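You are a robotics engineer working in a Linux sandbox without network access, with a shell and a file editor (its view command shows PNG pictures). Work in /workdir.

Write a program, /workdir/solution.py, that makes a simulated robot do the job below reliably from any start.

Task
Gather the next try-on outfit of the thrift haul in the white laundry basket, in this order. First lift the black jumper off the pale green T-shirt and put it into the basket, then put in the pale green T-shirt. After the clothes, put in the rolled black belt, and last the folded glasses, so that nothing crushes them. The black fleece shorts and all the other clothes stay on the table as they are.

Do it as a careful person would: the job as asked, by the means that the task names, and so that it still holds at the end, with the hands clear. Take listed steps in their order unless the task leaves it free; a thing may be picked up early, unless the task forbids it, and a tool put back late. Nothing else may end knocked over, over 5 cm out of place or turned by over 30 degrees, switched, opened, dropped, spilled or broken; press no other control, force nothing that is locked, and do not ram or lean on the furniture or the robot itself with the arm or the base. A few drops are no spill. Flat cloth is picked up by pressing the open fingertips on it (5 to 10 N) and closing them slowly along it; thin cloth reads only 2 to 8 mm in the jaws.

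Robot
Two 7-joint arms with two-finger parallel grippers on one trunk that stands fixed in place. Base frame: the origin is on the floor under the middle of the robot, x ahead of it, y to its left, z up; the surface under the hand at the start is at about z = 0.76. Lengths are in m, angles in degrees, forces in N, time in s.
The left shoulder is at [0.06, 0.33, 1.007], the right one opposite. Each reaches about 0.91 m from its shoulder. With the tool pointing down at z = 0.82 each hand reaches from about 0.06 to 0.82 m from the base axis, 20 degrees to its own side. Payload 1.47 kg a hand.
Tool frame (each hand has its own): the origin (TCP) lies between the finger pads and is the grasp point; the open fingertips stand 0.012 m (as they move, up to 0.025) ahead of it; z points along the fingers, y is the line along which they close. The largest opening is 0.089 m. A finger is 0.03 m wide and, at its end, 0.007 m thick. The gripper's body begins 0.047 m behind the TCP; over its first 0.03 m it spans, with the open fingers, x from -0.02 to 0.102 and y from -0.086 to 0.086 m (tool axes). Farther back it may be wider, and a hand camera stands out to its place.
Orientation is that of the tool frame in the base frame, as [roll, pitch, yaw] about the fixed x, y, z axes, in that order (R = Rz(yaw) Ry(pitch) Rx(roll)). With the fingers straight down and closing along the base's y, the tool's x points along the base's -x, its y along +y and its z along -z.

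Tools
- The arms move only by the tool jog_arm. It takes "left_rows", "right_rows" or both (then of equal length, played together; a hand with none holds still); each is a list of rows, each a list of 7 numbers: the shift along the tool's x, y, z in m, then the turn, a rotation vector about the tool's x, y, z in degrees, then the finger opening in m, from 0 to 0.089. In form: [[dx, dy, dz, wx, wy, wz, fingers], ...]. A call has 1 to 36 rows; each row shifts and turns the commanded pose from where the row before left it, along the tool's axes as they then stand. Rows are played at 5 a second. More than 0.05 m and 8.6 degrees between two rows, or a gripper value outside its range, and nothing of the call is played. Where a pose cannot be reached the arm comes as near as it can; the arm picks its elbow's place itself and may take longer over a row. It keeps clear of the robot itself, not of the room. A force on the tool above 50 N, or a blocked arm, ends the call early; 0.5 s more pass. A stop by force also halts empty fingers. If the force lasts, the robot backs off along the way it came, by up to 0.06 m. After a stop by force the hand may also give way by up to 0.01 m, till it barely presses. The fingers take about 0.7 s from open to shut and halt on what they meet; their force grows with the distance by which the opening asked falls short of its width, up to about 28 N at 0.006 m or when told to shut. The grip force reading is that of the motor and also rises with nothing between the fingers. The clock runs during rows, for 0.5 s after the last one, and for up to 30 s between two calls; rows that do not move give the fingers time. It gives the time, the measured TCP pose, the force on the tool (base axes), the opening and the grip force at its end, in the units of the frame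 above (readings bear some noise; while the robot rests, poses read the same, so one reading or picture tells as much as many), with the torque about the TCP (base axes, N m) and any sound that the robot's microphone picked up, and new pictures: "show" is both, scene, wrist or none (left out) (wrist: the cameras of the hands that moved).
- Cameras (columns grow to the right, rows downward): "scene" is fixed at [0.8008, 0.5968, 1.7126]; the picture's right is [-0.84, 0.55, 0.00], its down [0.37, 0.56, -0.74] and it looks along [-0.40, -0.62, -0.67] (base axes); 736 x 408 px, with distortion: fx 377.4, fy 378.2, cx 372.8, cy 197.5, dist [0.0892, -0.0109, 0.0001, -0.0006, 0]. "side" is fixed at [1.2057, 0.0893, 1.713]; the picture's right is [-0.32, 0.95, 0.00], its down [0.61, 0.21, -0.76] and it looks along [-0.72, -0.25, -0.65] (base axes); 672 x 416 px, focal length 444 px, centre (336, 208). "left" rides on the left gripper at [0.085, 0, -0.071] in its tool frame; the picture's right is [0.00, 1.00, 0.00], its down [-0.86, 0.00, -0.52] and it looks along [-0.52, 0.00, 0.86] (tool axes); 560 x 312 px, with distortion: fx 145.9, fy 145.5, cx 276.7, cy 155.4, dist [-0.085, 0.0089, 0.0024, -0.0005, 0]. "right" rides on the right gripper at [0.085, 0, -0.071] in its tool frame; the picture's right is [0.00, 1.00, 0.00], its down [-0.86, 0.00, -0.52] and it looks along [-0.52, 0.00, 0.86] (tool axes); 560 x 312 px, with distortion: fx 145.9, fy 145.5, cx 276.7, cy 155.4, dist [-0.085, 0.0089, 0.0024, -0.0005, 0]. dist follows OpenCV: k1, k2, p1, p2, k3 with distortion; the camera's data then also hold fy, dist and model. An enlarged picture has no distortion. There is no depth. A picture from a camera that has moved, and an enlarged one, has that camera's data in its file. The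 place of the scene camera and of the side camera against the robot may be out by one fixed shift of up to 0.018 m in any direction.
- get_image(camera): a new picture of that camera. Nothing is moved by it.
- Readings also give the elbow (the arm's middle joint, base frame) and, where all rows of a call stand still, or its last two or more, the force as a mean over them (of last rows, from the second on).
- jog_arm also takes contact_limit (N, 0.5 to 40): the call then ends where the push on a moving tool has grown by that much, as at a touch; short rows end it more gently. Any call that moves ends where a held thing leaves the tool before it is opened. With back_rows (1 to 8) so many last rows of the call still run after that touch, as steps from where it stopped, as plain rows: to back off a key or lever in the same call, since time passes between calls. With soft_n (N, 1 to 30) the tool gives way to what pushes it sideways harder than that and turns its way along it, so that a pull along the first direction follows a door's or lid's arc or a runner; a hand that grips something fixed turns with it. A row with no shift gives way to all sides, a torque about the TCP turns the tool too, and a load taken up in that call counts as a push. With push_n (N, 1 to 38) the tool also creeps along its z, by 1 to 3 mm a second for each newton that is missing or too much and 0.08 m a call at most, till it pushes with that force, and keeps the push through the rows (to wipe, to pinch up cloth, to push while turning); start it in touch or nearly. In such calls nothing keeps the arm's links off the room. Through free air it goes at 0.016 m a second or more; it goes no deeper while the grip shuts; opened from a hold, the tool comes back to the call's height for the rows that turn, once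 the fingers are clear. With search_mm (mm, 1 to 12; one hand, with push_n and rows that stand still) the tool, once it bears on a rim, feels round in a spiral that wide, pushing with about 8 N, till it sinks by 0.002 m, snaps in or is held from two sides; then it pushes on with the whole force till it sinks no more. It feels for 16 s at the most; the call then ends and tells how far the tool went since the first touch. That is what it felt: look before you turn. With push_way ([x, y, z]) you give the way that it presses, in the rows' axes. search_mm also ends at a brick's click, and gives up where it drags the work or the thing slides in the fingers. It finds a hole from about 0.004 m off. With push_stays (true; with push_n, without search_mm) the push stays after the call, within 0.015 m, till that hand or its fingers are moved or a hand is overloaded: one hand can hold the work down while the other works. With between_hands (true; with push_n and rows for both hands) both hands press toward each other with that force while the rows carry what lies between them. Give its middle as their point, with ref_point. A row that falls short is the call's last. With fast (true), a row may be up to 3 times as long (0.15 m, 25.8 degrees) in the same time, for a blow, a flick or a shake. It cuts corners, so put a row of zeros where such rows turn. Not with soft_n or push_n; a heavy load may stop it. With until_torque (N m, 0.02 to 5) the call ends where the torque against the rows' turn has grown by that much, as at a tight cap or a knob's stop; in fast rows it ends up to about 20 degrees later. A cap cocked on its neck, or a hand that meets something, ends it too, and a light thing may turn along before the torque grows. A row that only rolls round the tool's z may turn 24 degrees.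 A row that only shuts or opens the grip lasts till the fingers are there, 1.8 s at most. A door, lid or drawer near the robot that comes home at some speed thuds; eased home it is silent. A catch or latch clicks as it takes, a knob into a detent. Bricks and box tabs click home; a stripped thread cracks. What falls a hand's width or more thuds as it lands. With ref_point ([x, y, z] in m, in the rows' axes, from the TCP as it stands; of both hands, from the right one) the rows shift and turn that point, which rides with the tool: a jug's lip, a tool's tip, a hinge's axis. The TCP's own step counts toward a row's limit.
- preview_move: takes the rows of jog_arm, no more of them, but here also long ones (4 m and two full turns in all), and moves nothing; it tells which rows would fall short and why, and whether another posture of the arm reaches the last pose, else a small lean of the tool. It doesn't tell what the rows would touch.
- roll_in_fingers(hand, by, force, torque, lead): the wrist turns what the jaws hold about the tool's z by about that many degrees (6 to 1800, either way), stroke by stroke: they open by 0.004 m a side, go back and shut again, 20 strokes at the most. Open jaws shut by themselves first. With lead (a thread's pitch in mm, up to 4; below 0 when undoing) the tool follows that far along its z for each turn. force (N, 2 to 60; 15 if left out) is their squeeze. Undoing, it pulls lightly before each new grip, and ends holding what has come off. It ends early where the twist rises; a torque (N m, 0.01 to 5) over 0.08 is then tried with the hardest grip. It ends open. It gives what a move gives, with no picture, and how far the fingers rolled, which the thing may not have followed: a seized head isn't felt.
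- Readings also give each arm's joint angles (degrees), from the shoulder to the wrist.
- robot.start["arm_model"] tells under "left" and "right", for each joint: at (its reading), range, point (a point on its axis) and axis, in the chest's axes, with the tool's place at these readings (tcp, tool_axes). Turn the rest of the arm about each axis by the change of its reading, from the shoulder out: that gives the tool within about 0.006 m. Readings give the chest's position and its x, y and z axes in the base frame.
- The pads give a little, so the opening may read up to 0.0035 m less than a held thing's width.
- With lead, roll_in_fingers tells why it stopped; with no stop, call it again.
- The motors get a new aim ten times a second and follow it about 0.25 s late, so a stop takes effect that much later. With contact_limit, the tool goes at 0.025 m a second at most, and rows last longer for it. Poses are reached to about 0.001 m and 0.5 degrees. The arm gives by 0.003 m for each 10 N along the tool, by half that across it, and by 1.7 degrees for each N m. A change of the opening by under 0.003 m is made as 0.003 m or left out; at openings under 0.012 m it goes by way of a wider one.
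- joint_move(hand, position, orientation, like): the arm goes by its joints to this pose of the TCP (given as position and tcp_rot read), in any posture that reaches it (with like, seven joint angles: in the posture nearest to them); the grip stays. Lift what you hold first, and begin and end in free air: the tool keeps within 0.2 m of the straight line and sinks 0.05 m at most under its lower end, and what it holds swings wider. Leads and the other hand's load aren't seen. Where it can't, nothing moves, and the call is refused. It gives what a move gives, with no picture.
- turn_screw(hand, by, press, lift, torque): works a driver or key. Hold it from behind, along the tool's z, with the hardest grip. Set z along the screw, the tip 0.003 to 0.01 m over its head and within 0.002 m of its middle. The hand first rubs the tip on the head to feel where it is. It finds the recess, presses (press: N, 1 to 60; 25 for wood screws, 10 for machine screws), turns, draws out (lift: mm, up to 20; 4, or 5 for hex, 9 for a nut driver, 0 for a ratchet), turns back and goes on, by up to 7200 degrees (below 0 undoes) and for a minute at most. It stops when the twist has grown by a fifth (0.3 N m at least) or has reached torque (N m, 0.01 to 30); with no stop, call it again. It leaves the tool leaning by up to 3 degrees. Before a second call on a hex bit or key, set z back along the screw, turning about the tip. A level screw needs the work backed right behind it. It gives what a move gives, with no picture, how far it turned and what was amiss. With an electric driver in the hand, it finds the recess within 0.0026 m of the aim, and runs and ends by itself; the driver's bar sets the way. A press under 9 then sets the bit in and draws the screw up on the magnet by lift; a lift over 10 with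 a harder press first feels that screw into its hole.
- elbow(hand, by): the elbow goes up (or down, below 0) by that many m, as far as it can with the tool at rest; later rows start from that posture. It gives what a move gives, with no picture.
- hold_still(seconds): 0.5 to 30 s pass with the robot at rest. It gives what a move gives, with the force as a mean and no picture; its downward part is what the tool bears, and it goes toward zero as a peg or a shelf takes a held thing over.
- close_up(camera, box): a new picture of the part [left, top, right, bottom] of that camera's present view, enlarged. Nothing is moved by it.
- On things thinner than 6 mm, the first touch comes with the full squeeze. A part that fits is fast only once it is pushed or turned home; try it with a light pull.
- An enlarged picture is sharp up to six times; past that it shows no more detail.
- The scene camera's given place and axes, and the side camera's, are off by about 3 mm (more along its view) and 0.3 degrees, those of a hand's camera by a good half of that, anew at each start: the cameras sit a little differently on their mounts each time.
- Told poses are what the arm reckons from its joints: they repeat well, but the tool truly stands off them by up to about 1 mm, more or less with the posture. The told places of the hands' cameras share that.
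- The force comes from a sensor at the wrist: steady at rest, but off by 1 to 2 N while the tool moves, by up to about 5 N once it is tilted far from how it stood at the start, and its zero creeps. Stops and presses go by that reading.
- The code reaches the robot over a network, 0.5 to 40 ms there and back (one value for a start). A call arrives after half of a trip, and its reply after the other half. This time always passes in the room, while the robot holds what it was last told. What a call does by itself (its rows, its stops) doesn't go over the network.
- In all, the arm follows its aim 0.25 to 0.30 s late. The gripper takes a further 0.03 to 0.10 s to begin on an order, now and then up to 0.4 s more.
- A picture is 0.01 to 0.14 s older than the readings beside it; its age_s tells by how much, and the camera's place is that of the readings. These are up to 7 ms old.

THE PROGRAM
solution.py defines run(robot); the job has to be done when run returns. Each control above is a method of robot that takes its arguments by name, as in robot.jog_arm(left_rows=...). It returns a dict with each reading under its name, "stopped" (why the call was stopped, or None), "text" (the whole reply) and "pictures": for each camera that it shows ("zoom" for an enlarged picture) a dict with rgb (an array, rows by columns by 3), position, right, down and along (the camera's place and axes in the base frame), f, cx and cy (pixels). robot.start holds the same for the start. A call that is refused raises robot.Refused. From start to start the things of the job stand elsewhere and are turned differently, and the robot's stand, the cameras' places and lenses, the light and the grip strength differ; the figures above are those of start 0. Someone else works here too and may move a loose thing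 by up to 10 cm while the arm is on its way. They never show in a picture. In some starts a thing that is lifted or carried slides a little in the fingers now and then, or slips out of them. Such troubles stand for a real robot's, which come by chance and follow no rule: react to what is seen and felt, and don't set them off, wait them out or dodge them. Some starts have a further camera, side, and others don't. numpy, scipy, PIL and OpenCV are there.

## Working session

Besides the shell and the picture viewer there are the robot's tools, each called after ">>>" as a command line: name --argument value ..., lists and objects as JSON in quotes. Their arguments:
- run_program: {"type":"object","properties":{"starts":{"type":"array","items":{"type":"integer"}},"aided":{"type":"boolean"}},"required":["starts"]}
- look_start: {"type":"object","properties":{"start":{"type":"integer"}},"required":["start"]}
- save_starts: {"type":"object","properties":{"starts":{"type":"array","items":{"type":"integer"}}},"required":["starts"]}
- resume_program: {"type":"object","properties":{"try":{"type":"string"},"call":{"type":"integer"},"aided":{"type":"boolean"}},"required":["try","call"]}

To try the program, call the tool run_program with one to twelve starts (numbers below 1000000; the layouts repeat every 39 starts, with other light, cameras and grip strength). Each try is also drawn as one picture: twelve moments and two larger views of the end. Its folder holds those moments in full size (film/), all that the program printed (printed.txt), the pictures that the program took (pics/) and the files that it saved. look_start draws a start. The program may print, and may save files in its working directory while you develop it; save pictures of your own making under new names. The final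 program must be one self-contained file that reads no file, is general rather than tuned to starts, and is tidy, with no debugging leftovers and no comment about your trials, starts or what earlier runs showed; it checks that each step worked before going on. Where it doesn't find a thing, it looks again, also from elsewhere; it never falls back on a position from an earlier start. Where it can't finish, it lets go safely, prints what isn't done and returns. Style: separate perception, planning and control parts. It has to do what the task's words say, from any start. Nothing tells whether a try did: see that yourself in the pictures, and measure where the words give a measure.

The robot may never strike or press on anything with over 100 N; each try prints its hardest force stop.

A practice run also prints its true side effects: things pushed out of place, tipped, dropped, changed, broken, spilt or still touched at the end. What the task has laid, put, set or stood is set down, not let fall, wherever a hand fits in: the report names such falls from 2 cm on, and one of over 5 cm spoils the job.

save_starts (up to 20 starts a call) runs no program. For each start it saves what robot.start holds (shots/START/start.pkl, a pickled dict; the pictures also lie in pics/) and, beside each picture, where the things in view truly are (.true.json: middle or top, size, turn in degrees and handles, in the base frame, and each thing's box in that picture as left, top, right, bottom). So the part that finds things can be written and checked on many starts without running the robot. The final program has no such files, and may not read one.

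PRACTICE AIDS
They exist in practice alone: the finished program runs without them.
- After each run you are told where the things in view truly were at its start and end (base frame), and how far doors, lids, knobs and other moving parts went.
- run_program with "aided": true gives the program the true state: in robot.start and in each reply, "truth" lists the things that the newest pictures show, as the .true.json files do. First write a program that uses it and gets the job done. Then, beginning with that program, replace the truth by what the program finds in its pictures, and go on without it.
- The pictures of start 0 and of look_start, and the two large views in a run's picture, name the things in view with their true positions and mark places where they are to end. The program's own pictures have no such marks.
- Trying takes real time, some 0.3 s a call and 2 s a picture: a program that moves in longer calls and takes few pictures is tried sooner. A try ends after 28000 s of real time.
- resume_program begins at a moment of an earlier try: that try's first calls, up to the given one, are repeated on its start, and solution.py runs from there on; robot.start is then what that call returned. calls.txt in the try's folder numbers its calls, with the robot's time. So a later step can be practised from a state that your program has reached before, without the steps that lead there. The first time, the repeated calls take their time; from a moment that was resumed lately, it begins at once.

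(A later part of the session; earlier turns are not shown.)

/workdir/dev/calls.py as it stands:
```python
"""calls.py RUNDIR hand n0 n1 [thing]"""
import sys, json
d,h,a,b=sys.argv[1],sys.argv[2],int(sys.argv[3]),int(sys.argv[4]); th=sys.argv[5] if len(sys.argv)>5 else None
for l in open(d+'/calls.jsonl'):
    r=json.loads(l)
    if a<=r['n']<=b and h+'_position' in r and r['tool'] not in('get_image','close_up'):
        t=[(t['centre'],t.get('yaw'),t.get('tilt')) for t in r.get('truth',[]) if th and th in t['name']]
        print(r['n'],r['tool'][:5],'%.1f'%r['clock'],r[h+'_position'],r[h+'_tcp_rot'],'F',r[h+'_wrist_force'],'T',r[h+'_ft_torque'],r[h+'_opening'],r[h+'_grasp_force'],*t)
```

>>> run_program --starts '[13,16,27,28,1,26,0,2,9,33]' --aided true

```text
start 13: the program ran to its end; ended at 317 s after 189 calls; force stops 0; side effects: none; picture: runs/023_start13/film.png
truly, at the start (base frame, m): black jumper middle [0.607, 0.222, 0.787], its own corners (two of the hem, then the upper outer ends) [[0.62, 0.283, 0.787], [0.601, 0.298, 0.788], [0.425, 0.315, 0.775], [0.817, 0.295, 0.767]], the middle of its top edge [0.626, 0.329, 0.789], 37% lying open; laundry basket middle [0.369, -0.242, 0.895], turned -86.0 degrees; pale green T-shirt middle [0.559, 0.28, 0.769], its own corners (two of the hem, then the upper outer ends) [[0.712, 0.218, 0.762], [0.716, 0.222, 0.763], [0.658, 0.213, 0.764], [0.655, 0.21, 0.766]], the middle of its top edge [0.675, 0.422, 0.781], 33% lying open; rolled belt middle [0.243, 0.142, 0.779], turned 96.0 degrees; folded glasses middle [0.343, 0.454, 0.781], turned -12.0 degrees
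truly, at the end (base frame, m): black jumper middle [0.345, -0.167, 0.801], its own corners (two of the hem, then the upper outer ends) [[0.409, -0.142, 0.807], [0.392, -0.137, 0.806], [0.366, -0.05, 0.766], [0.462, -0.186, 0.766]], the middle of its top edge [0.437, -0.129, 0.773], 22% lying open; laundry basket middle [0.369, -0.242, 0.895], turned -86.0 degrees; pale green T-shirt middle [0.362, -0.149, 0.864], its own corners (two of the hem, then the upper outer ends) [[0.315, -0.018, 0.808], [0.336, -0.151, 0.852], [0.493, -0.203, 0.801], [0.304, -0.178, 0.895]], the middle of its top edge [0.439, -0.246, 0.878], 23% lying open; rolled belt middle [0.348, -0.333, 0.783], turned 8.0 degrees; folded glasses middle [0.352, -0.328, 0.822], turned -167.0 degrees
All four things are in the basket.

start 16: the program ran to its end; ended at 429 s after 233 calls; force stops 0; side effects: none; picture: runs/023_start16/film.png
truly, at the start (base frame, m): black jumper middle [0.607, 0.122, 0.787], its own corners (two of the hem, then the upper outer ends) [[0.62, 0.183, 0.787], [0.601, 0.198, 0.788], [0.425, 0.215, 0.775], [0.817, 0.195, 0.767]], the middle of its top edge [0.626, 0.229, 0.789], 37% lying open; laundry basket middle [0.378, -0.413, 0.895], turned -83.0 degrees; pale green T-shirt middle [0.559, 0.18, 0.769], its own corners (two of the hem, then the upper outer ends) [[0.712, 0.118, 0.762], [0.716, 0.122, 0.763], [0.658, 0.113, 0.764], [0.655, 0.11, 0.766]], the middle of its top edge [0.675, 0.322, 0.781], 33% lying open; rolled belt middle [0.279, -0.009, 0.779], turned 46.0 degrees; folded glasses middle [0.278, 0.266, 0.781], turned -92.0 degrees
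truly, at the end (base frame, m): black jumper middle [0.375, -0.461, 0.804], its own corners (two of the hem, then the upper outer ends) [[0.45, -0.58, 0.769], [0.329, -0.416, 0.807], [0.292, -0.34, 0.766], [0.483, -0.371, 0.766]], the middle of its top edge [0.365, -0.381, 0.803], 22% lying open; laundry basket middle [0.378, -0.413, 0.895], turned -83.0 degrees; pale green T-shirt middle [0.394, -0.416, 0.854], its own corners (two of the hem, then the upper outer ends) [[0.261, -0.396, 0.811], [0.416, -0.395, 0.813], [0.495, -0.459, 0.816], [0.354, -0.521, 0.85]], the middle of its top edge [0.54, -0.504, 0.87], 26% lying open; rolled belt middle [0.307, -0.273, 0.783], turned 148.0 degrees; folded glasses middle [0.413, -0.269, 0.785], turned 132.0 degrees
All four things are in the basket.

start 27: the program ran to its end; ended at 535 s after 254 calls; force stops 0; side effects: none; picture: runs/023_start27/film.png
truly, at the start (base frame, m): black jumper middle [0.657, 0.122, 0.787], its own corners (two of the hem, then the upper outer ends) [[0.67, 0.183, 0.787], [0.651, 0.198, 0.788], [0.475, 0.215, 0.775], [0.867, 0.195, 0.767]], the middle of its top edge [0.676, 0.229, 0.789], 37% lying open; laundry basket middle [0.455, -0.355, 0.895], turned 97.0 degrees; pale green T-shirt middle [0.609, 0.18, 0.769], its own corners (two of the hem, then the upper outer ends) [[0.762, 0.118, 0.762], [0.766, 0.122, 0.763], [0.709, 0.113, 0.764], [0.705, 0.11, 0.766]], the middle of its top edge [0.725, 0.322, 0.781], 33% lying open; rolled belt middle [0.322, 0.039, 0.779], turned 156.0 degrees; folded glasses middle [0.321, 0.346, 0.781], turned -55.0 degrees
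truly, at the end (base frame, m): black jumper middle [0.431, -0.287, 0.803], its own corners (two of the hem, then the upper outer ends) [[0.501, -0.256, 0.785], [0.466, -0.24, 0.784], [0.427, -0.147, 0.782], [0.533, -0.26, 0.774]], the middle of its top edge [0.492, -0.246, 0.775], 22% lying open; laundry basket middle [0.455, -0.355, 0.895], turned 97.0 degrees; pale green T-shirt middle [0.487, -0.224, 0.844], its own corners (two of the hem, then the upper outer ends) [[0.423, -0.197, 0.815], [0.538, -0.261, 0.815], [0.576, -0.291, 0.833], [0.407, -0.291, 0.873]], the middle of its top edge [0.525, -0.246, 0.866], 23% lying open; rolled belt middle [0.271, -0.045, 0.778], turned 158.0 degrees; folded glasses middle [0.321, 0.346, 0.781], turned -55.0 degrees
Not in the basket: rolled belt, folded glasses.

start 28: the program ran to its end; ended at 385 s after 222 calls; force stops 0; side effects: none; picture: runs/023_start28/film.png
truly, at the start (base frame, m): black jumper middle [0.707, -0.028, 0.787], its own corners (two of the hem, then the upper outer ends) [[0.72, 0.033, 0.787], [0.701, 0.048, 0.788], [0.525, 0.065, 0.775], [0.917, 0.045, 0.767]], the middle of its top edge [0.726, 0.079, 0.789], 37% lying open; laundry basket middle [0.526, -0.666, 0.895], turned 95.0 degrees; pale green T-shirt middle [0.659, 0.03, 0.769], its own corners (two of the hem, then the upper outer ends) [[0.812, -0.032, 0.762], [0.816, -0.028, 0.763], [0.758, -0.037, 0.764], [0.755, -0.04, 0.766]], the middle of its top edge [0.775, 0.172, 0.781], 33% lying open; rolled belt middle [0.363, -0.159, 0.779], turned 161.0 degrees; folded glasses middle [0.384, 0.274, 0.781], turned -7.0 degrees
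truly, at the end (base frame, m): black jumper middle [0.5, -0.593, 0.8], its own corners (two of the hem, then the upper outer ends) [[0.485, -0.675, 0.769], [0.566, -0.55, 0.8], [0.497, -0.469, 0.766], [0.589, -0.573, 0.776]], the middle of its top edge [0.584, -0.519, 0.769], 23% lying open; laundry basket middle [0.526, -0.666, 0.895], turned 95.0 degrees; pale green T-shirt middle [0.549, -0.534, 0.847], its own corners (two of the hem, then the upper outer ends) [[0.412, -0.469, 0.792], [0.558, -0.504, 0.77], [0.655, -0.632, 0.776], [0.5, -0.613, 0.877]], the middle of its top edge [0.662, -0.63, 0.887], 26% lying open; rolled belt middle [0.578, -0.756, 0.783], turned 39.0 degrees; folded glasses middle [0.565, -0.775, 0.821], turned -141.0 degrees
All four things are in the basket.

start 1: the program ran to its end; ended at 388 s after 221 calls; force stops 0; side effects: none; picture: runs/023_start1/film.png
truly, at the start (base frame, m): black jumper middle [0.657, -0.078, 0.787], its own corners (two of the hem, then the upper outer ends) [[0.67, -0.017, 0.787], [0.651, -0.002, 0.788], [0.475, 0.015, 0.775], [0.867, -0.004, 0.767]], the middle of its top edge [0.676, 0.029, 0.789], 37% lying open; laundry basket middle [0.465, -0.676, 0.895], turned 2.0 degrees; pale green T-shirt middle [0.609, -0.02, 0.769], its own corners (two of the hem, then the upper outer ends) [[0.762, -0.082, 0.762], [0.766, -0.077, 0.763], [0.709, -0.087, 0.764], [0.705, -0.089, 0.766]], the middle of its top edge [0.725, 0.122, 0.781], 33% lying open; rolled belt middle [0.323, -0.114, 0.779], turned -177.0 degrees; folded glasses middle [0.307, 0.162, 0.781], turned 175.0 degrees
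truly, at the end (base frame, m): black jumper middle [0.348, -0.703, 0.801], its own corners (two of the hem, then the upper outer ends) [[0.329, -0.788, 0.766], [0.423, -0.675, 0.783], [0.359, -0.585, 0.766], [0.43, -0.697, 0.776]], the middle of its top edge [0.432, -0.661, 0.784], 20% lying open; laundry basket middle [0.465, -0.676, 0.895], turned 2.0 degrees; pale green T-shirt middle [0.39, -0.646, 0.857], its own corners (two of the hem, then the upper outer ends) [[0.306, -0.549, 0.766], [0.444, -0.65, 0.771], [0.364, -0.704, 0.879], [0.375, -0.694, 0.889]], the middle of its top edge [0.467, -0.731, 0.841], 21% lying open; rolled belt middle [0.537, -0.734, 0.783], turned -138.0 degrees; folded glasses middle [0.592, -0.629, 0.785], turned 131.0 degrees
All four things are in the basket.

start 26: the program ran to its end; ended at 396 s after 311 calls; force stops 0; side effects: none; picture: runs/023_start26/film.png
truly, at the start (base frame, m): black jumper middle [0.757, 0.022, 0.787], its own corners (two of the hem, then the upper outer ends) [[0.77, 0.083, 0.787], [0.751, 0.099, 0.788], [0.575, 0.115, 0.775], [0.967, 0.096, 0.767]], the middle of its top edge [0.776, 0.129, 0.789], 37% lying open; laundry basket middle [0.632, -0.579, 0.895], turned -98.0 degrees; pale green T-shirt middle [0.709, 0.081, 0.769], its own corners (two of the hem, then the upper outer ends) [[0.862, 0.018, 0.762], [0.866, 0.023, 0.763], [0.808, 0.013, 0.764], [0.805, 0.011, 0.766]], the middle of its top edge [0.825, 0.222, 0.781], 33% lying open; rolled belt middle [0.418, -0.054, 0.779], turned -4.0 degrees; folded glasses middle [0.412, 0.174, 0.781], turned 44.0 degrees
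truly, at the end (base frame, m): black jumper middle [0.601, -0.661, 0.819], its own corners (two of the hem, then the upper outer ends) [[0.655, -0.774, 0.771], [0.581, -0.57, 0.807], [0.562, -0.532, 0.858], [0.707, -0.657, 0.781]], the middle of its top edge [0.616, -0.537, 0.822], 19% lying open; laundry basket middle [0.632, -0.579, 0.895], turned -98.0 degrees; pale green T-shirt middle [0.676, -0.624, 0.865], its own corners (two of the hem, then the upper outer ends) [[0.592, -0.659, 0.876], [0.666, -0.586, 0.811], [0.667, -0.743, 0.849], [0.65, -0.682, 0.883]], the middle of its top edge [0.746, -0.72, 0.84], 21% lying open; rolled belt middle [0.73, -0.292, 0.779], turned -16.0 degrees; folded glasses middle [0.412, 0.174, 0.781], turned 44.0 degrees
Not in the basket: rolled belt, folded glasses.

start 0: the program ran to its end; ended at 246 s after 150 calls; force stops 0; side effects: belt on the floor; picture: runs/023_start0/film.png
truly, at the start (base frame, m): black jumper middle [0.657, 0.122, 0.787], its own corners (two of the hem, then the upper outer ends) [[0.67, 0.183, 0.787], [0.651, 0.198, 0.788], [0.475, 0.215, 0.775], [0.867, 0.196, 0.767]], the middle of its top edge [0.676, 0.229, 0.789], 37% lying open; laundry basket middle [0.44, -0.367, 0.895], turned 105.0 degrees; pale green T-shirt middle [0.609, 0.18, 0.769], its own corners (two of the hem, then the upper outer ends) [[0.762, 0.118, 0.762], [0.766, 0.123, 0.763], [0.708, 0.113, 0.764], [0.705, 0.111, 0.766]], the middle of its top edge [0.725, 0.322, 0.781], 33% lying open; rolled belt middle [0.33, 0.101, 0.779], turned 90.0 degrees; folded glasses middle [0.373, 0.366, 0.781], turned 166.0 degrees
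truly, at the end (base frame, m): black jumper middle [0.416, -0.28, 0.812], its own corners (two of the hem, then the upper outer ends) [[0.464, -0.265, 0.841], [0.445, -0.26, 0.838], [0.38, -0.136, 0.828], [0.508, -0.293, 0.766]], the middle of its top edge [0.488, -0.25, 0.832], 20% lying open; laundry basket middle [0.44, -0.367, 0.895], turned 105.0 degrees; pale green T-shirt middle [0.458, -0.239, 0.87], its own corners (two of the hem, then the upper outer ends) [[0.43, -0.232, 0.853], [0.48, -0.325, 0.865], [0.544, -0.32, 0.858], [0.352, -0.313, 0.884]], the middle of its top edge [0.515, -0.311, 0.88], 25% lying open; rolled belt middle [0.057, -0.372, 0.019], turned -95.0 degrees; folded glasses middle [0.373, 0.366, 0.781], turned 166.0 degrees
Not in the basket: rolled belt, folded glasses.

start 2: the program ran to its end; ended at 508 s after 286 calls; force stops 0; side effects: none; picture: runs/023_start2/film.png
truly, at the start (base frame, m): black jumper middle [0.757, 0.122, 0.787], its own corners (two of the hem, then the upper outer ends) [[0.77, 0.183, 0.787], [0.751, 0.198, 0.788], [0.575, 0.215, 0.775], [0.967, 0.195, 0.767]], the middle of its top edge [0.776, 0.229, 0.789], 37% lying open; laundry basket middle [0.65, -0.398, 0.895], turned 89.0 degrees; pale green T-shirt middle [0.709, 0.18, 0.769], its own corners (two of the hem, then the upper outer ends) [[0.862, 0.118, 0.762], [0.866, 0.122, 0.763], [0.808, 0.113, 0.764], [0.805, 0.11, 0.766]], the middle of its top edge [0.825, 0.322, 0.781], 33% lying open; rolled belt middle [0.437, 0.04, 0.779], turned -158.0 degrees; folded glasses middle [0.436, 0.339, 0.781], turned 129.0 degrees
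truly, at the end (base frame, m): black jumper middle [0.628, -0.493, 0.807], its own corners (two of the hem, then the upper outer ends) [[0.602, -0.546, 0.77], [0.684, -0.45, 0.795], [0.61, -0.371, 0.783], [0.692, -0.528, 0.802]], the middle of its top edge [0.751, -0.481, 0.773], 18% lying open; laundry basket middle [0.65, -0.398, 0.895], turned 89.0 degrees; pale green T-shirt middle [0.618, -0.418, 0.868], its own corners (two of the hem, then the upper outer ends) [[0.523, -0.345, 0.766], [0.515, -0.418, 0.82], [0.564, -0.468, 0.88], [0.673, -0.572, 0.86]], the middle of its top edge [0.721, -0.511, 0.858], 26% lying open; rolled belt middle [0.654, -0.258, 0.783], turned 125.0 degrees; folded glasses middle [0.672, -0.281, 0.821], turned -155.0 degrees
All four things are in the basket.

start 9: the program ran to its end; ended at 390 s after 216 calls; force stops 0; side effects: none; picture: runs/023_start9/film.png
truly, at the start (base frame, m): black jumper middle [0.657, 0.122, 0.787], its own corners (two of the hem, then the upper outer ends) [[0.67, 0.183, 0.787], [0.651, 0.198, 0.788], [0.475, 0.215, 0.775], [0.867, 0.196, 0.767]], the middle of its top edge [0.676, 0.229, 0.789], 37% lying open; laundry basket middle [0.527, -0.415, 0.895], turned -98.0 degrees; pale green T-shirt middle [0.609, 0.18, 0.769], its own corners (two of the hem, then the upper outer ends) [[0.762, 0.118, 0.762], [0.766, 0.123, 0.763], [0.708, 0.113, 0.764], [0.705, 0.111, 0.766]], the middle of its top edge [0.725, 0.322, 0.781], 33% lying open; rolled belt middle [0.313, 0.078, 0.779], turned -143.0 degrees; folded glasses middle [0.318, 0.26, 0.781], turned -108.0 degrees
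truly, at the end (base frame, m): black jumper middle [0.538, -0.33, 0.803], its own corners (two of the hem, then the upper outer ends) [[0.512, -0.226, 0.771], [0.515, -0.286, 0.801], [0.442, -0.281, 0.766], [0.616, -0.287, 0.801]], the middle of its top edge [0.552, -0.252, 0.799], 21% lying open; laundry basket middle [0.527, -0.415, 0.895], turned -98.0 degrees; pale green T-shirt middle [0.548, -0.283, 0.864], its own corners (two of the hem, then the upper outer ends) [[0.434, -0.283, 0.831], [0.511, -0.232, 0.774], [0.663, -0.304, 0.83], [0.567, -0.38, 0.866]], the middle of its top edge [0.654, -0.295, 0.854], 22% lying open; rolled belt middle [0.491, -0.561, 0.783], turned -145.0 degrees; folded glasses middle [0.538, -0.472, 0.785], turned 169.0 degrees
All four things are in the basket.

start 33: the program ran to its end; ended at 423 s after 232 calls; force stops 0; side effects: none; picture: runs/023_start33/film.png
truly, at the start (base frame, m): black jumper middle [0.607, 0.172, 0.787], its own corners (two of the hem, then the upper outer ends) [[0.62, 0.233, 0.787], [0.601, 0.248, 0.788], [0.425, 0.265, 0.775], [0.817, 0.246, 0.767]], the middle of its top edge [0.626, 0.279, 0.789], 37% lying open; laundry basket middle [0.455, -0.321, 0.895], turned 174.0 degrees; pale green T-shirt middle [0.559, 0.23, 0.769], its own corners (two of the hem, then the upper outer ends) [[0.712, 0.168, 0.762], [0.716, 0.173, 0.763], [0.658, 0.163, 0.764], [0.655, 0.161, 0.766]], the middle of its top edge [0.675, 0.372, 0.781], 33% lying open; rolled belt middle [0.25, 0.074, 0.779], turned 175.0 degrees; folded glasses middle [0.265, 0.215, 0.781], turned 63.0 degrees
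truly, at the end (base frame, m): black jumper middle [0.358, -0.308, 0.799], its own corners (two of the hem, then the upper outer ends) [[0.398, -0.28, 0.805], [0.382, -0.274, 0.796], [0.366, -0.192, 0.792], [0.493, -0.316, 0.766]], the middle of its top edge [0.392, -0.274, 0.792], 20% lying open; laundry basket middle [0.455, -0.321, 0.895], turned 174.0 degrees; pale green T-shirt middle [0.395, -0.277, 0.847], its own corners (two of the hem, then the upper outer ends) [[0.356, -0.291, 0.832], [0.409, -0.265, 0.766], [0.306, -0.363, 0.836], [0.316, -0.319, 0.866]], the middle of its top edge [0.382, -0.378, 0.861], 24% lying open; rolled belt middle [0.274, -0.359, 0.823], turned -1.0 degrees; folded glasses middle [0.558, -0.357, 0.79], turned 17.0 degrees
All four things are in the basket.
```

```bash
cd /workdir; for s in 27 26 0; do echo "=== $s"; awk '/gather_garment True pale/{f=1} f' runs/023_start$s/log.txt | grep -v "^[0-9]* place\|free_places" | cut -c1-230 | head -70; done
```

```text
=== 27
63 gather_garment True pale green T-shirt
73 find_belts [S([0.341, 0.033] 158 s0.68)] T([0.322, 0.039, 0.779] 156.0 tilt 1)
73 WALL Plan(left relay ([0.344, 0.033, 0.781] l0 r50)->([0.46, 0.14, 0.789] l0 r50) c0.0) Plan(right drag ([0.46, 0.14, 0.858] l0 r-90)->([0.46, 0.14, 0.858] l0 r-90) c9.4) [0.271, -0.137]
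77 find_belts [S([0.343, 0.032] 156 s0.75)] T([0.322, 0.039, 0.779] 156.0 tilt 1)
79 find_belts [S([0.346, 0.033] 154 s0.56)] T([0.322, 0.039, 0.779] 156.0 tilt 1)
79 home_in  l [0.385, 0.034, 0.835] w0.0887 F0.2 t135
81 feel False l [0.388, 0.035, 0.781] w0.0887 F-0.1 t138
82 set_jaws  l [0.388, 0.034, 0.781] w0.0615 F0.2 t140
83 set_jaws  l [0.388, 0.034, 0.781] w0.0887 F-0.1 t141
85 set_jaws  l [0.344, 0.034, 0.781] w0.0887 F0.7 t144
85 grip  l [0.344, 0.034, 0.781] w0.0887 F0.7 t144
86 pick_up  l [0.344, 0.033, 0.85] w0.0887 F-2.2 t146
89 feel True l [0.46, 0.139, 0.781] w0.0887 F0.1 t153
90 set_jaws  l [0.46, 0.139, 0.781] w0.0887 F-0.1 t154
93 set_jaws  l [0.477, 0.148, 0.86] w0.0741 F-0.2 t159
94 set_down Plan(left relay ([0.349, 0.033, 0.781] l0 r48)->([0.46, 0.14, 0.789] l0 r50) c0.0) T([0.435, 0.136, 0.779] 178.0 tilt 1)
98 set_jaws  r [0.46, 0.141, 1.14] w0.0204 F-0.4 t170
105 draw True r [0.461, 0.138, 0.855] w0.0201 F-0.3 t195
107 set_jaws  r [0.46, 0.14, 1.14] w0.0887 F0.2 t198
107 drag  r [0.46, 0.14, 1.14] w0.0887 F0.2 t198
108 PUSHED [0.271, -0.137] T([0.242, -0.111, 0.778] -172.0 tilt 0)
108 EXPERIMENT OVER
118 find_belts [S([0.262, -0.107] 188 s0.71)] T([0.242, -0.111, 0.778] -172.0 tilt 0)
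118 small_thing Plan(right drag ([0.46, 0.14, 0.858] l0 r-45)->([0.46, 0.14, 0.858] l0 r-45) c8.5) 
122 set_jaws  r [0.462, 0.138, 1.141] w0.0197 F-0.1 t214
129 draw True r [0.46, 0.14, 0.857] w0.0197 F0.1 t247
131 set_jaws  r [0.46, 0.14, 1.14] w0.0884 F0.0 t251
131 drag  r [0.46, 0.14, 1.14] w0.0884 F0.0 t251
138 find_belts [S([0.297, -0.069] 170 s0.71)] T([0.276, -0.068, 0.778] 172.0 tilt 0)
138 small_thing Plan(right drag ([0.46, 0.14, 0.858] l0 r-45)->([0.46, 0.14, 0.858] l0 r-45) c12.4) 
142 set_jaws  r [0.461, 0.139, 1.142] w0.0204 F0.3 t264
149 draw True r [0.46, 0.14, 0.856] w0.0204 F-0.2 t293
151 set_jaws  r [0.461, 0.141, 1.14] w0.0887 F0.0 t296
151 drag  r [0.461, 0.141, 1.14] w0.0887 F0.0 t296
158 find_belts [S([0.295, -0.065] 166 s0.70)] T([0.274, -0.062, 0.778] 168.0 tilt 0)
158 small_thing Plan(left drag ([0.46, 0.14, 0.858] l0 r90)->([0.46, 0.14, 0.858] l0 r90) c16.3) 
160 set_jaws  l [0.46, 0.14, 1.14] w0.0197 F0.0 t307
167 draw True l [0.46, 0.14, 0.856] w0.0197 F-0.1 t334
169 set_jaws  l [0.46, 0.141, 1.14] w0.0884 F-0.2 t338
169 drag  l [0.46, 0.141, 1.14] w0.0884 F-0.2 t338
175 find_belts [S([0.294, -0.061] 162 s0.70)] T([0.273, -0.057, 0.778] 164.0 tilt 0)
175 small_thing Plan(left drag ([0.46, 0.14, 0.858] l0 r-90)->([0.46, 0.14, 0.858] l0 r-90) c20.1) 
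177 set_jaws  l [0.46, 0.139, 1.14] w0.0204 F-0.3 t346
184 draw True l [0.46, 0.141, 0.856] w0.0204 F-0.3 t374
186 set_jaws  l [0.459, 0.138, 1.14] w0.0887 F-0.2 t377
186 drag  l [0.459, 0.138, 1.14] w0.0887 F-0.2 t377
192 find_belts [S([0.294, -0.06] 162 s0.70)] T([0.273, -0.055, 0.778] 163.0 tilt 0)
192 small_thing Plan(left drag ([0.46, 0.14, 0.858] l0 r90)->([0.46, 0.14, 0.858] l0 r90) c24.0) 
194 set_jaws  l [0.46, 0.14, 1.141] w0.0197 F-0.1 t386
201 draw True l [0.46, 0.14, 0.856] w0.0197 F-0.4 t413
203 set_jaws  l [0.46, 0.139, 1.14] w0.0887 F-0.3 t417
203 drag  l [0.46, 0.139, 1.14] w0.0887 F-0.3 t417
209 find_belts [S([0.293, -0.058] 160 s0.71)] T([0.272, -0.052, 0.778] 161.0 tilt 0)
209 small_thing Plan(left drag ([0.46, 0.14, 0.858] l0 r-90)->([0.46, 0.14, 0.858] l0 r-90) c27.9) 
211 set_jaws  l [0.46, 0.14, 1.14] w0.0197 F-0.5 t426
218 draw True l [0.46, 0.14, 0.857] w0.0197 F0.0 t453
220 set_jaws  l [0.461, 0.14, 1.14] w0.0884 F-0.2 t457
220 drag  l [0.461, 0.14, 1.14] w0.0884 F-0.2 t457
226 find_belts [S([0.292, -0.053] 158 s0.69)] T([0.272, -0.048, 0.778] 159.0 tilt 0)
226 small_thing Plan(left drag ([0.46, 0.14, 0.858] l0 r90)->([0.46, 0.14, 0.858] l0 r90) c31.9) 
228 set_jaws  l [0.46, 0.14, 1.14] w0.0201 F0.0 t465
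235 draw True l [0.459, 0.14, 0.856] w0.0201 F-0.1 t492
237 set_jaws  l [0.459, 0.14, 1.14] w0.0887 F-0.3 t496
237 drag  l [0.459, 0.14, 1.14] w0.0887 F-0.3 t496
243 find_belts [S([0.292, -0.053] 158 s0.70)] T([0.271, -0.047, 0.778] 158.0 tilt 0)
243 small_thing Plan(left drag ([0.46, 0.14, 0.858] l0 r90)->([0.46, 0.14, 0.858] l0 r90) c35.9) 
245 set_jaws  l [0.46, 0.14, 1.14] w0.0197 F0.0 t504
252 draw True l [0.46, 0.14, 0.857] w0.0197 F-0.4 t531
254 set_jaws  l [0.46, 0.141, 1.14] w0.0884 F-0.1 t535
254 drag  l [0.46, 0.141, 1.14] w0.0884 F-0.1 t535
=== 26
62 gather_garment True pale green T-shirt
71 find_belts [S([0.4, -0.051] 358 s0.71)] T([0.418, -0.054, 0.779] -4.0 tilt 1)
71 WALL Plan(right relay ([0.397, -0.051, 0.781] l0 r42)->([0.64, -0.08, 0.789] l0 r42) c0.0) Plan(right drag ([0.64, -0.08, 0.858] l0 r-45)->([0.64, -0.08, 0.858] l0 r-45) c8.8) [0.71, -0.307]
76 find_belts [S([0.403, -0.053] 354 s0.75)] T([0.418, -0.054, 0.779] -4.0 tilt 1)
78 find_belts [S([0.403, -0.054] 356 s0.74)] T([0.418, -0.054, 0.779] -4.0 tilt 1)
78 home_in  r [0.361, -0.049, 0.835] w0.0888 F0.4 t138
80 feel False r [0.362, -0.049, 0.781] w0.0888 F0.0 t142
81 set_jaws  r [0.362, -0.049, 0.782] w0.0629 F1.4 t144
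82 set_jaws  r [0.362, -0.05, 0.781] w0.0888 F0.1 t145
84 set_jaws  r [0.404, -0.054, 0.782] w0.0868 F2.7 t148
84 grip  r [0.404, -0.054, 0.782] w0.0868 F2.7 t148
85 pick_up  r [0.404, -0.054, 0.851] w0.0868 F-1.2 t150
88 feel True r [0.639, -0.08, 0.782] w0.0864 F0.1 t158
89 set_jaws  r [0.639, -0.08, 0.782] w0.0888 F0.0 t159
92 set_jaws  r [0.62, -0.074, 0.861] w0.0708 F-0.1 t163
93 set_down Plan(right relay ([0.4, -0.054, 0.781] l0 r45)->([0.64, -0.08, 0.789] l0 r42) c0.0) T([0.657, -0.086, 0.779] -16.0 tilt 1)
96 set_jaws  r [0.64, -0.08, 1.14] w0.0196 F0.1 t170
102 draw True r [0.639, -0.082, 0.854] w0.0196 F-0.1 t189
104 set_jaws  r [0.64, -0.081, 1.14] w0.0883 F0.2 t193
104 drag  r [0.64, -0.081, 1.14] w0.0883 F0.2 t193
105 PUSHED [0.71, -0.307] T([0.73, -0.292, 0.779] -16.0 tilt 1)
105 EXPERIMENT OVER
115 find_belts [] T([0.73, -0.292, 0.779] -16.0 tilt 1)
121 find_belts [S([0.714, -0.286] 344 s0.71)] T([0.73, -0.292, 0.779] -16.0 tilt 1)
121 small_thing  
127 find_belts [] T([0.73, -0.292, 0.779] -16.0 tilt 1)
133 find_belts [] T([0.73, -0.292, 0.779] -16.0 tilt 1)
135 NOTE left hand out of reach, approached as far as the arm can row 1 (row 1: joint 1 at its end (1 is at the shoulder); short by 0.012 m and 0.0 degrees)
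139 find_belts [S([0.711, -0.286] 342 s0.72)] T([0.73, -0.292, 0.779] -16.0 tilt 1)
139 small_thing  
146 find_belts [] T([0.73, -0.292, 0.779] -16.0 tilt 1)
152 find_belts [] T([0.73, -0.292, 0.779] -16.0 tilt 1)
154 NOTE left hand out of reach, approached as far as the arm can row 1 (row 1: joint 1 at its end (1 is at the shoulder); short by 0.011 m and 0.0 degrees)
158 find_belts [S([0.711, -0.286] 344 s0.72)] T([0.73, -0.292, 0.779] -16.0 tilt 1)
164 find_belts [S([0.714, -0.286] 268 s0.72)] T([0.73, -0.292, 0.779] -16.0 tilt 1)
170 find_belts [] T([0.73, -0.292, 0.779] -16.0 tilt 1)
176 find_belts [] T([0.73, -0.292, 0.779] -16.0 tilt 1)
183 find_belts [] T([0.73, -0.292, 0.779] -16.0 tilt 1)
188 find_belts [] T([0.73, -0.292, 0.779] -16.0 tilt 1)
194 find_belts [] T([0.73, -0.292, 0.779] -16.0 tilt 1)
200 find_belts [] T([0.73, -0.292, 0.779] -16.0 tilt 1)
202 NOTE left hand out of reach, approached as far as the arm can row 1 (row 1: joint 1 at its end (1 is at the shoulder); short by 0.012 m and 0.0 degrees)
206 find_belts [S([0.71, -0.286] 342 s0.71)] T([0.73, -0.292, 0.779] -16.0 tilt 1)
206 small_thing  
213 find_belts [] T([0.73, -0.292, 0.779] -16.0 tilt 1)
219 find_belts [] T([0.73, -0.292, 0.779] -16.0 tilt 1)
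221 NOTE left hand out of reach, approached as far as the arm can row 1 (row 1: joint 1 at its end (1 is at the shoulder); short by 0.012 m and 0.0 degrees)
225 find_belts [S([0.71, -0.286] 344 s0.72)] T([0.73, -0.292, 0.779] -16.0 tilt 1)
225 small_thing  
232 find_belts [] T([0.73, -0.292, 0.779] -16.0 tilt 1)
238 find_belts [] T([0.73, -0.292, 0.779] -16.0 tilt 1)
240 NOTE left hand out of reach, approached as far as the arm can row 1 (row 1: joint 1 at its end (1 is at the shoulder); short by 0.012 m and 0.0 degrees)
244 find_belts [S([0.71, -0.286] 344 s0.73)] T([0.73, -0.292, 0.779] -16.0 tilt 1)
250 find_belts [S([0.714, -0.286] 278 s0.72)] T([0.73, -0.292, 0.779] -16.0 tilt 1)
256 find_belts [] T([0.73, -0.292, 0.779] -16.0 tilt 1)
262 find_belts [] T([0.73, -0.292, 0.779] -16.0 tilt 1)
269 find_belts [] T([0.73, -0.292, 0.779] -16.0 tilt 1)
274 find_belts [] T([0.73, -0.292, 0.779] -16.0 tilt 1)
280 find_belts [] T([0.73, -0.292, 0.779] -16.0 tilt 1)
286 find_belts [] T([0.73, -0.292, 0.779] -16.0 tilt 1)
288 NOTE left hand out of reach, approached as far as the arm can row 1 (row 1: joint 1 at its end (1 is at the shoulder); short by 0.012 m and 0.0 degrees)
292 find_belts [S([0.711, -0.286] 344 s0.72)] T([0.73, -0.292, 0.779] -16.0 tilt 1)
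292 small_thing  
299 find_belts [] T([0.73, -0.292, 0.779] -16.0 tilt 1)
305 find_belts [] T([0.73, -0.292, 0.779] -16.0 tilt 1)
307 NOTE left hand out of reach, approached as far as the arm can row 1 (row 1: joint 1 at its end (1 is at the shoulder); short by 0.013 m and 0.0 degrees)
311 find_belts [S([0.71, -0.286] 342 s0.72)] T([0.73, -0.292, 0.779] -16.0 tilt 1)
311 small_thing  
311 gather_item False rolled belt
=== 0
65 gather_garment True pale green T-shirt
75 find_belts [S([0.334, 0.082] 90 s0.67)] T([0.33, 0.101, 0.779] 90.0 tilt 1)
75 WALL Plan(left relay ([0.334, 0.079, 0.781] l0 r132)->([0.46, 0.14, 0.789] l0 r132) c0.0) Plan(right drag ([0.46, 0.14, 0.858] l0 r-90)->([0.46, 0.14, 0.858] l0 r-90) c9.3) [0.228, -0.175]
79 find_belts [S([0.328, 0.083] 90 s0.75)] T([0.33, 0.101, 0.779] 90.0 tilt 1)
81 find_belts [S([0.328, 0.084] 90 s0.73)] T([0.33, 0.101, 0.779] 90.0 tilt 1)
81 home_in  l [0.328, 0.042, 0.835] w0.0888 F0.5 t144
83 feel False l [0.328, 0.042, 0.78] w0.0888 F0.5 t148
84 STOPPED stopped in row 4 (left hand): the held thing left the tool; the commanded pose is now the measured one
84 set_jaws  l [0.328, 0.043, 0.781] w0.0619 F2.7 t150
85 set_jaws  l [0.328, 0.043, 0.781] w0.0888 F0.2 t151
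87 set_jaws  l [0.328, 0.086, 0.781] w0.0857 F0.3 t154
87 grip  l [0.328, 0.086, 0.781] w0.0857 F0.3 t154
88 pick_up  l [0.328, 0.085, 0.851] w0.0857 F-1.4 t156
91 feel True l [0.46, 0.139, 0.781] w0.0857 F0.8 t164
92 set_jaws  l [0.46, 0.139, 0.781] w0.0888 F0.5 t165
95 set_jaws  l [0.465, 0.121, 0.86] w0.0708 F0.3 t169
96 set_down Plan(left relay ([0.328, 0.081, 0.781] l0 r133)->([0.46, 0.14, 0.789] l0 r132) c0.0) T([0.454, 0.16, 0.779] 107.0 tilt 1)
100 set_jaws  r [0.46, 0.139, 1.141] w0.0195 F0.3 t180
107 draw True r [0.46, 0.14, 0.857] w0.0191 F0.0 t208
109 set_jaws  r [0.46, 0.139, 1.139] w0.0888 F0.5 t211
109 drag  r [0.46, 0.139, 1.139] w0.0888 F0.5 t211
110 PUSHED [0.228, -0.175] T([0.057, -0.372, 0.019] -95.0 tilt 1)
110 EXPERIMENT OVER
120 find_belts [] T([0.057, -0.372, 0.019] -95.0 tilt 1)
126 find_belts [] T([0.057, -0.372, 0.019] -95.0 tilt 1)
132 find_belts [] T([0.057, -0.372, 0.019] -95.0 tilt 1)
138 find_belts [] T([0.057, -0.372, 0.019] -95.0 tilt 1)
145 find_belts [] T([0.057, -0.372, 0.019] -95.0 tilt 1)
150 find_belts [] T([0.057, -0.372, 0.019] -95.0 tilt 1)
150 gather_item False rolled belt
```

```bash
cd /workdir && for s in 13 16 28 1 2 9 33; do echo "=== $s"; awk '/gather_garment True pale/{f=1} f' runs/023_start$s/log.txt | grep "WALL\|PUSHED\|small_thing\|draw\|find_belts\|!!\|NOTE\|STOPPED" | awk '/WALL/{w=1} /PUSHED|small_thing/{w=0} !w||/WALL/' | cut -c1-200 | head -14; done; python dev/calls.py 2>&1 | head -5
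```

```text
=== 13
71 find_belts [S([0.247, 0.125] 96 s0.71)] T([0.243, 0.142, 0.779] 96.0 tilt 1)
82 find_belts [S([0.246, 0.125] 94 s0.72)] T([0.243, 0.142, 0.779] 96.0 tilt 1)
82 small_thing Plan(left drag ([0.44, 0.26, 0.858] l0 r0)->([0.44, 0.26, 0.858] l0 r0) c7.1) 
90 draw True l [0.44, 0.261, 0.855] w0.0195 F0.0 t164
97 find_belts [S([0.439, 0.255] 94 s0.71)] T([0.437, 0.272, 0.779] 96.0 tilt 1)
97 small_thing Plan(left basket ([0.439, 0.252, 0.781] l0 r106)->([0.331, -0.321, 0.788] l0 r80) c1.9) 
101 find_belts [S([0.439, 0.255] 94 s0.79)] T([0.437, 0.272, 0.779] 96.0 tilt 1)
103 find_belts [S([0.439, 0.256] 96 s0.78)] T([0.437, 0.272, 0.779] 96.0 tilt 1)
111 STOPPED stopped in row 4 (left hand): the held thing left the tool; the commanded pose is now the measured one
112 !! set_down Slipped the left hand is empty
119 find_belts [S([0.446, 0.201] 78 s0.74)] T([0.449, 0.218, 0.779] 79.0 tilt 1)
119 small_thing Plan(left basket ([0.446, 0.198, 0.781] l0 r97)->([0.331, -0.321, 0.788] l0 r80) c1.8) 
123 find_belts [S([0.447, 0.2] 78 s0.79)] T([0.449, 0.218, 0.779] 79.0 tilt 1)
125 find_belts [S([0.401, 0.223] 90 s0.77)] T([0.399, 0.241, 0.779] 88.0 tilt 1)
=== 16
71 find_belts [S([0.269, -0.02] 44 s0.72)] T([0.279, -0.009, 0.779] 46.0 tilt 1)
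71 WALL Plan(left relay ([0.267, -0.021, 0.781] l0 r-102)->([0.38, 0.08, 0.789] l0 r-102) c0.0) Plan(right drag ([0.38, 0.08, 0.858] l0 r-45)->([0.38, 0.08, 0.858] l0 r-45) c9.4) [0.229, -0.16]
105 PUSHED [0.229, -0.16] T([0.236, -0.113, 0.779] 90.0 tilt 1)
115 find_belts [S([0.239, -0.129] 90 s0.73)] T([0.236, -0.113, 0.779] 90.0 tilt 1)
115 small_thing Plan(right drag ([0.4, 0.08, 0.858] l0 r-45)->([0.4, 0.08, 0.858] l0 r-45) c8.5) 
125 draw True r [0.4, 0.08, 0.859] w0.0205 F-0.2 t243
133 find_belts [S([0.375, 0.032] 70 s0.69)] T([0.379, 0.047, 0.779] 72.0 tilt 1)
133 small_thing Plan(left relay ([0.374, 0.029, 0.781] l0 r114)->([0.4, 0.1, 0.789] l0 r86) c8.3) 
137 find_belts [S([0.373, 0.031] 70 s0.78)] T([0.379, 0.047, 0.779] 72.0 tilt 1)
139 find_belts [S([0.374, 0.03] 70 s0.78)] T([0.379, 0.047, 0.779] 72.0 tilt 1)
159 find_belts [S([0.402, 0.102] 54 s0.72)] T([0.41, 0.114, 0.779] 53.0 tilt 1)
159 small_thing Plan(right basket ([0.4, 0.099, 0.781] l0 r-2)->([0.332, -0.281, 0.788] l0 r-140) c2.2) 
164 find_belts [S([0.4, 0.101] 54 s0.76)] T([0.41, 0.114, 0.779] 53.0 tilt 1)
166 find_belts [S([0.349, 0.11] 54 s0.60)] T([0.339, 0.125, 0.779] 51.0 tilt 1)
=== 28
71 find_belts [S([0.384, -0.163] 158 s0.67)] T([0.363, -0.159, 0.779] 161.0 tilt 1)
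71 WALL Plan(left relay ([0.386, -0.164, 0.781] l0 r35)->([0.56, -0.18, 0.789] l0 r35) c0.0) Plan(right drag ([0.56, -0.18, 0.858] l0 r-45)->([0.56, -0.18, 0.858] l0 r-45) c8.8) [0.607, -0.385]
94 WALL Plan(left relay ([0.442, -0.184, 0.781] l0 r19)->([0.48, -0.18, 0.789] l0 r19) c0.0) Plan(right drag ([0.48, -0.18, 0.858] l0 r-90)->([0.48, -0.18, 0.858] l0 r-90) c9.1) [0.387, -0.408]
128 PUSHED [0.387, -0.408] T([0.36, -0.375, 0.779] 165.0 tilt 1)
138 find_belts [] T([0.36, -0.375, 0.779] 165.0 tilt 1)
144 find_belts [S([0.378, -0.379] 170 s0.68)] T([0.36, -0.375, 0.779] 165.0 tilt 1)
144 small_thing Plan(right drag ([0.48, -0.18, 0.858] l0 r-90)->([0.48, -0.18, 0.858] l0 r-90) c8.3) 
152 draw True r [0.48, -0.178, 0.857] w0.0204 F-0.5 t271
160 find_belts [S([0.479, -0.19] 158 s0.68)] T([0.464, -0.183, 0.779] 160.0 tilt 1)
160 small_thing Plan(right basket ([0.482, -0.191, 0.781] l0 r40)->([0.563, -0.768, 0.788] l0 r100) c1.0) 
164 find_belts [S([0.481, -0.19] 156 s0.77)] T([0.464, -0.183, 0.779] 160.0 tilt 1)
166 find_belts [S([0.482, -0.19] 156 s0.63)] T([0.464, -0.183, 0.779] 160.0 tilt 1)
194 small_thing Plan(right basket ([0.385, 0.269, 0.789] l0 r69)->([0.563, -0.768, 0.796] l0 r100) c1.0) 
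=== 1
71 find_belts [S([0.342, -0.111] 182 s0.72)] T([0.323, -0.114, 0.779] -177.0 tilt 1)
71 WALL Plan(right relay ([0.345, -0.111, 0.781] l0 r36)->([0.56, -0.28, 0.789] l0 r36) c0.0) Plan(right drag ([0.56, -0.28, 0.858] l0 r-90)->([0.56, -0.28, 0.858] l0 r-90) c8.7) [0.6, -0.486]
95 WALL Plan(right relay ([0.553, -0.268, 0.781] l0 r51)->([0.56, -0.28, 0.789] l0 r51) c0.0) Plan(right drag ([0.56, -0.28, 0.858] l0 r-45)->([0.56, -0.28, 0.858] l0 r-45) c8.7) [0.643, -0.487]
128 PUSHED [0.643, -0.487] T([0.629, -0.451, 0.779] 138.0 tilt 1)
138 find_belts [] T([0.629, -0.451, 0.779] 138.0 tilt 1)
144 find_belts [S([0.64, -0.464] 134 s0.37)] T([0.629, -0.451, 0.779] 138.0 tilt 1)
144 small_thing Plan(right drag ([0.64, -0.28, 0.858] l0 r-45)->([0.64, -0.28, 0.858] l0 r-45) c8.2) 
153 draw True r [0.639, -0.278, 0.856] w0.0204 F-0.3 t271
161 find_belts [S([0.654, -0.29] 142 s0.66)] T([0.64, -0.279, 0.779] 142.0 tilt 1)
161 small_thing Plan(right basket ([0.656, -0.292, 0.781] l0 r42)->([0.556, -0.718, 0.788] l0 r-80) c0.6) 
166 find_belts [S([0.656, -0.292] 140 s0.74)] T([0.64, -0.279, 0.779] 142.0 tilt 1)
168 find_belts [S([0.658, -0.294] 138 s0.54)] T([0.64, -0.279, 0.779] 142.0 tilt 1)
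196 small_thing Plan(right basket ([0.31, 0.163, 0.789] l0 r69)->([0.597, -0.626, 0.796] l0 r20) c0.6) 
=== 2
88 find_belts [S([0.453, 0.051] 200 s0.73)] T([0.437, 0.04, 0.779] -158.0 tilt 1)
88 WALL Plan(right relay ([0.455, 0.052, 0.781] l0 r24)->([0.54, 0.1, 0.789] l0 r24) c0.0) Plan(right drag ([0.54, 0.1, 0.858] l0 r-135)->([0.54, 0.1, 0.858] l0 r-135) c9.5) [0.465, -0.315]
111 WALL Plan(left relay ([0.454, 0.052, 0.781] l0 r53)->([0.54, 0.1, 0.789] l0 r53) c0.0) Plan(right drag ([0.54, 0.1, 0.858] l0 r-90)->([0.54, 0.1, 0.858] l0 r-90) c9.0) [0.47, -0.205]
146 PUSHED [0.47, -0.205] T([0.43, -0.202, 0.779] -136.0 tilt 1)
156 find_belts [S([0.443, -0.184] 224 s0.75)] T([0.43, -0.202, 0.779] -136.0 tilt 1)
156 small_thing Plan(right drag ([0.56, 0.1, 0.858] l0 r-90)->([0.56, 0.1, 0.858] l0 r-90) c8.3) 
167 draw True r [0.559, 0.1, 0.855] w0.0199 F0.4 t324
176 find_belts [S([0.567, 0.095] 222 s0.75)] T([0.555, 0.079, 0.779] -137.0 tilt 1)
176 small_thing Plan(right basket ([0.57, 0.097, 0.781] l0 r-2)->([0.666, -0.275, 0.788] l0 r60) c0.9) 
182 find_belts [S([0.568, 0.092] 220 s0.73)] T([0.555, 0.079, 0.779] -137.0 tilt 1)
184 find_belts [S([0.57, 0.094] 176 s0.52)] T([0.555, 0.079, 0.779] -137.0 tilt 1)
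191 STOPPED stopped in row 5 (right hand): the held thing left the tool; the commanded pose is now the measured one
192 !! pick_up Slipped the right hand is empty
201 find_belts [S([0.536, 0.088] 228 s0.73)] T([0.525, 0.071, 0.779] -131.0 tilt 1)
=== 9
69 find_belts [S([0.324, 0.091] 214 s0.70)] T([0.313, 0.078, 0.779] -143.0 tilt 1)
69 WALL Plan(right relay ([0.327, 0.093, 0.781] l0 r24)->([0.38, 0.08, 0.789] l0 r24) c0.0) Plan(right drag ([0.38, 0.08, 0.858] l0 r-90)->([0.38, 0.08, 0.858] l0 r-90) c8.9) [0.368, -0.244]
94 WALL Plan(right relay ([0.313, 0.073, 0.781] l0 r16)->([0.4, 0.08, 0.789] l0 r16) c0.0) Plan(right drag ([0.4, 0.08, 0.858] l0 r-45)->([0.4, 0.08, 0.858] l0 r-45) c9.1) [0.407, -0.157]
127 PUSHED [0.407, -0.157] T([0.383, -0.146, 0.779] -128.0 tilt 1)
137 find_belts [S([0.391, -0.128] 230 s0.70)] T([0.383, -0.146, 0.779] -128.0 tilt 1)
137 small_thing Plan(right drag ([0.48, 0.08, 0.858] l0 r-45)->([0.48, 0.08, 0.858] l0 r-45) c8.2) 
147 draw True r [0.48, 0.081, 0.855] w0.0200 F-0.2 t270
156 find_belts [S([0.485, 0.074] 230 s0.73)] T([0.477, 0.058, 0.779] -128.0 tilt 1)
156 small_thing Plan(right basket ([0.487, 0.077, 0.781] l0 r-6)->([0.512, -0.546, 0.788] l0 r-60) c0.3) 
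162 find_belts [S([0.489, 0.076] 232 s0.75)] T([0.477, 0.058, 0.779] -128.0 tilt 1)
164 find_belts [S([0.49, 0.079] 232 s0.56)] T([0.477, 0.058, 0.779] -128.0 tilt 1)
191 small_thing Plan(right basket ([0.315, 0.262, 0.789] l0 r-6)->([0.542, -0.444, 0.796] l0 r-6) c0.6) 
=== 33
71 find_belts [S([0.27, 0.075] 174 s0.66)] T([0.25, 0.074, 0.779] 175.0 tilt 1)
71 WALL Plan(left relay ([0.273, 0.075, 0.781] l0 r44)->([0.38, 0.08, 0.789] l0 r44) c0.0) Plan(right drag ([0.38, 0.08, 0.858] l0 r-45)->([0.38, 0.08, 0.858] l0 r-45) c9.5) [0.225, -0.141]
105 PUSHED [0.225, -0.141] T([0.2, -0.12, 0.778] -155.0 tilt 0)
115 find_belts [S([0.22, -0.108] 202 s0.67)] T([0.2, -0.12, 0.778] -155.0 tilt 0)
115 small_thing Plan(right drag ([0.38, 0.08, 0.858] l0 r-45)->([0.38, 0.08, 0.858] l0 r-45) c8.5) 
124 draw True r [0.38, 0.08, 0.856] w0.0196 F-0.5 t236
132 find_belts [S([0.248, -0.068] 180 s0.67)] T([0.228, -0.072, 0.778] -177.0 tilt 0)
132 small_thing Plan(left drag ([0.38, 0.08, 0.858] l0 r-90)->([0.38, 0.08, 0.858] l0 r-90) c11.8) 
140 draw True l [0.38, 0.082, 0.856] w0.0196 F0.0 t273
147 find_belts [S([0.364, 0.062] 176 s0.61)] T([0.345, 0.061, 0.779] 176.0 tilt 1)
147 small_thing Plan(right basket ([0.367, 0.062, 0.781] l0 r56)->([0.547, -0.281, 0.788] l0 r56) c1.2) 
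152 find_belts [S([0.363, 0.063] 176 s0.77)] T([0.345, 0.061, 0.779] 176.0 tilt 1)
154 find_belts [S([0.363, 0.064] 132 s0.66)] T([0.345, 0.061, 0.779] 176.0 tilt 1)
163 STOPPED stopped in row 4 (right hand): the held thing left the tool; the commanded pose is now the measured one
Traceback (most recent call last):
  File "/workdir/dev/calls.py", line 3, in <module>
    d,h,a,b=sys.argv[1],sys.argv[2],int(sys.argv[3]),int(sys.argv[4]); th=sys.argv[5] if len(sys.argv)>5 else None
            ~~~~~~~~^^^
IndexError: list index out of range
```

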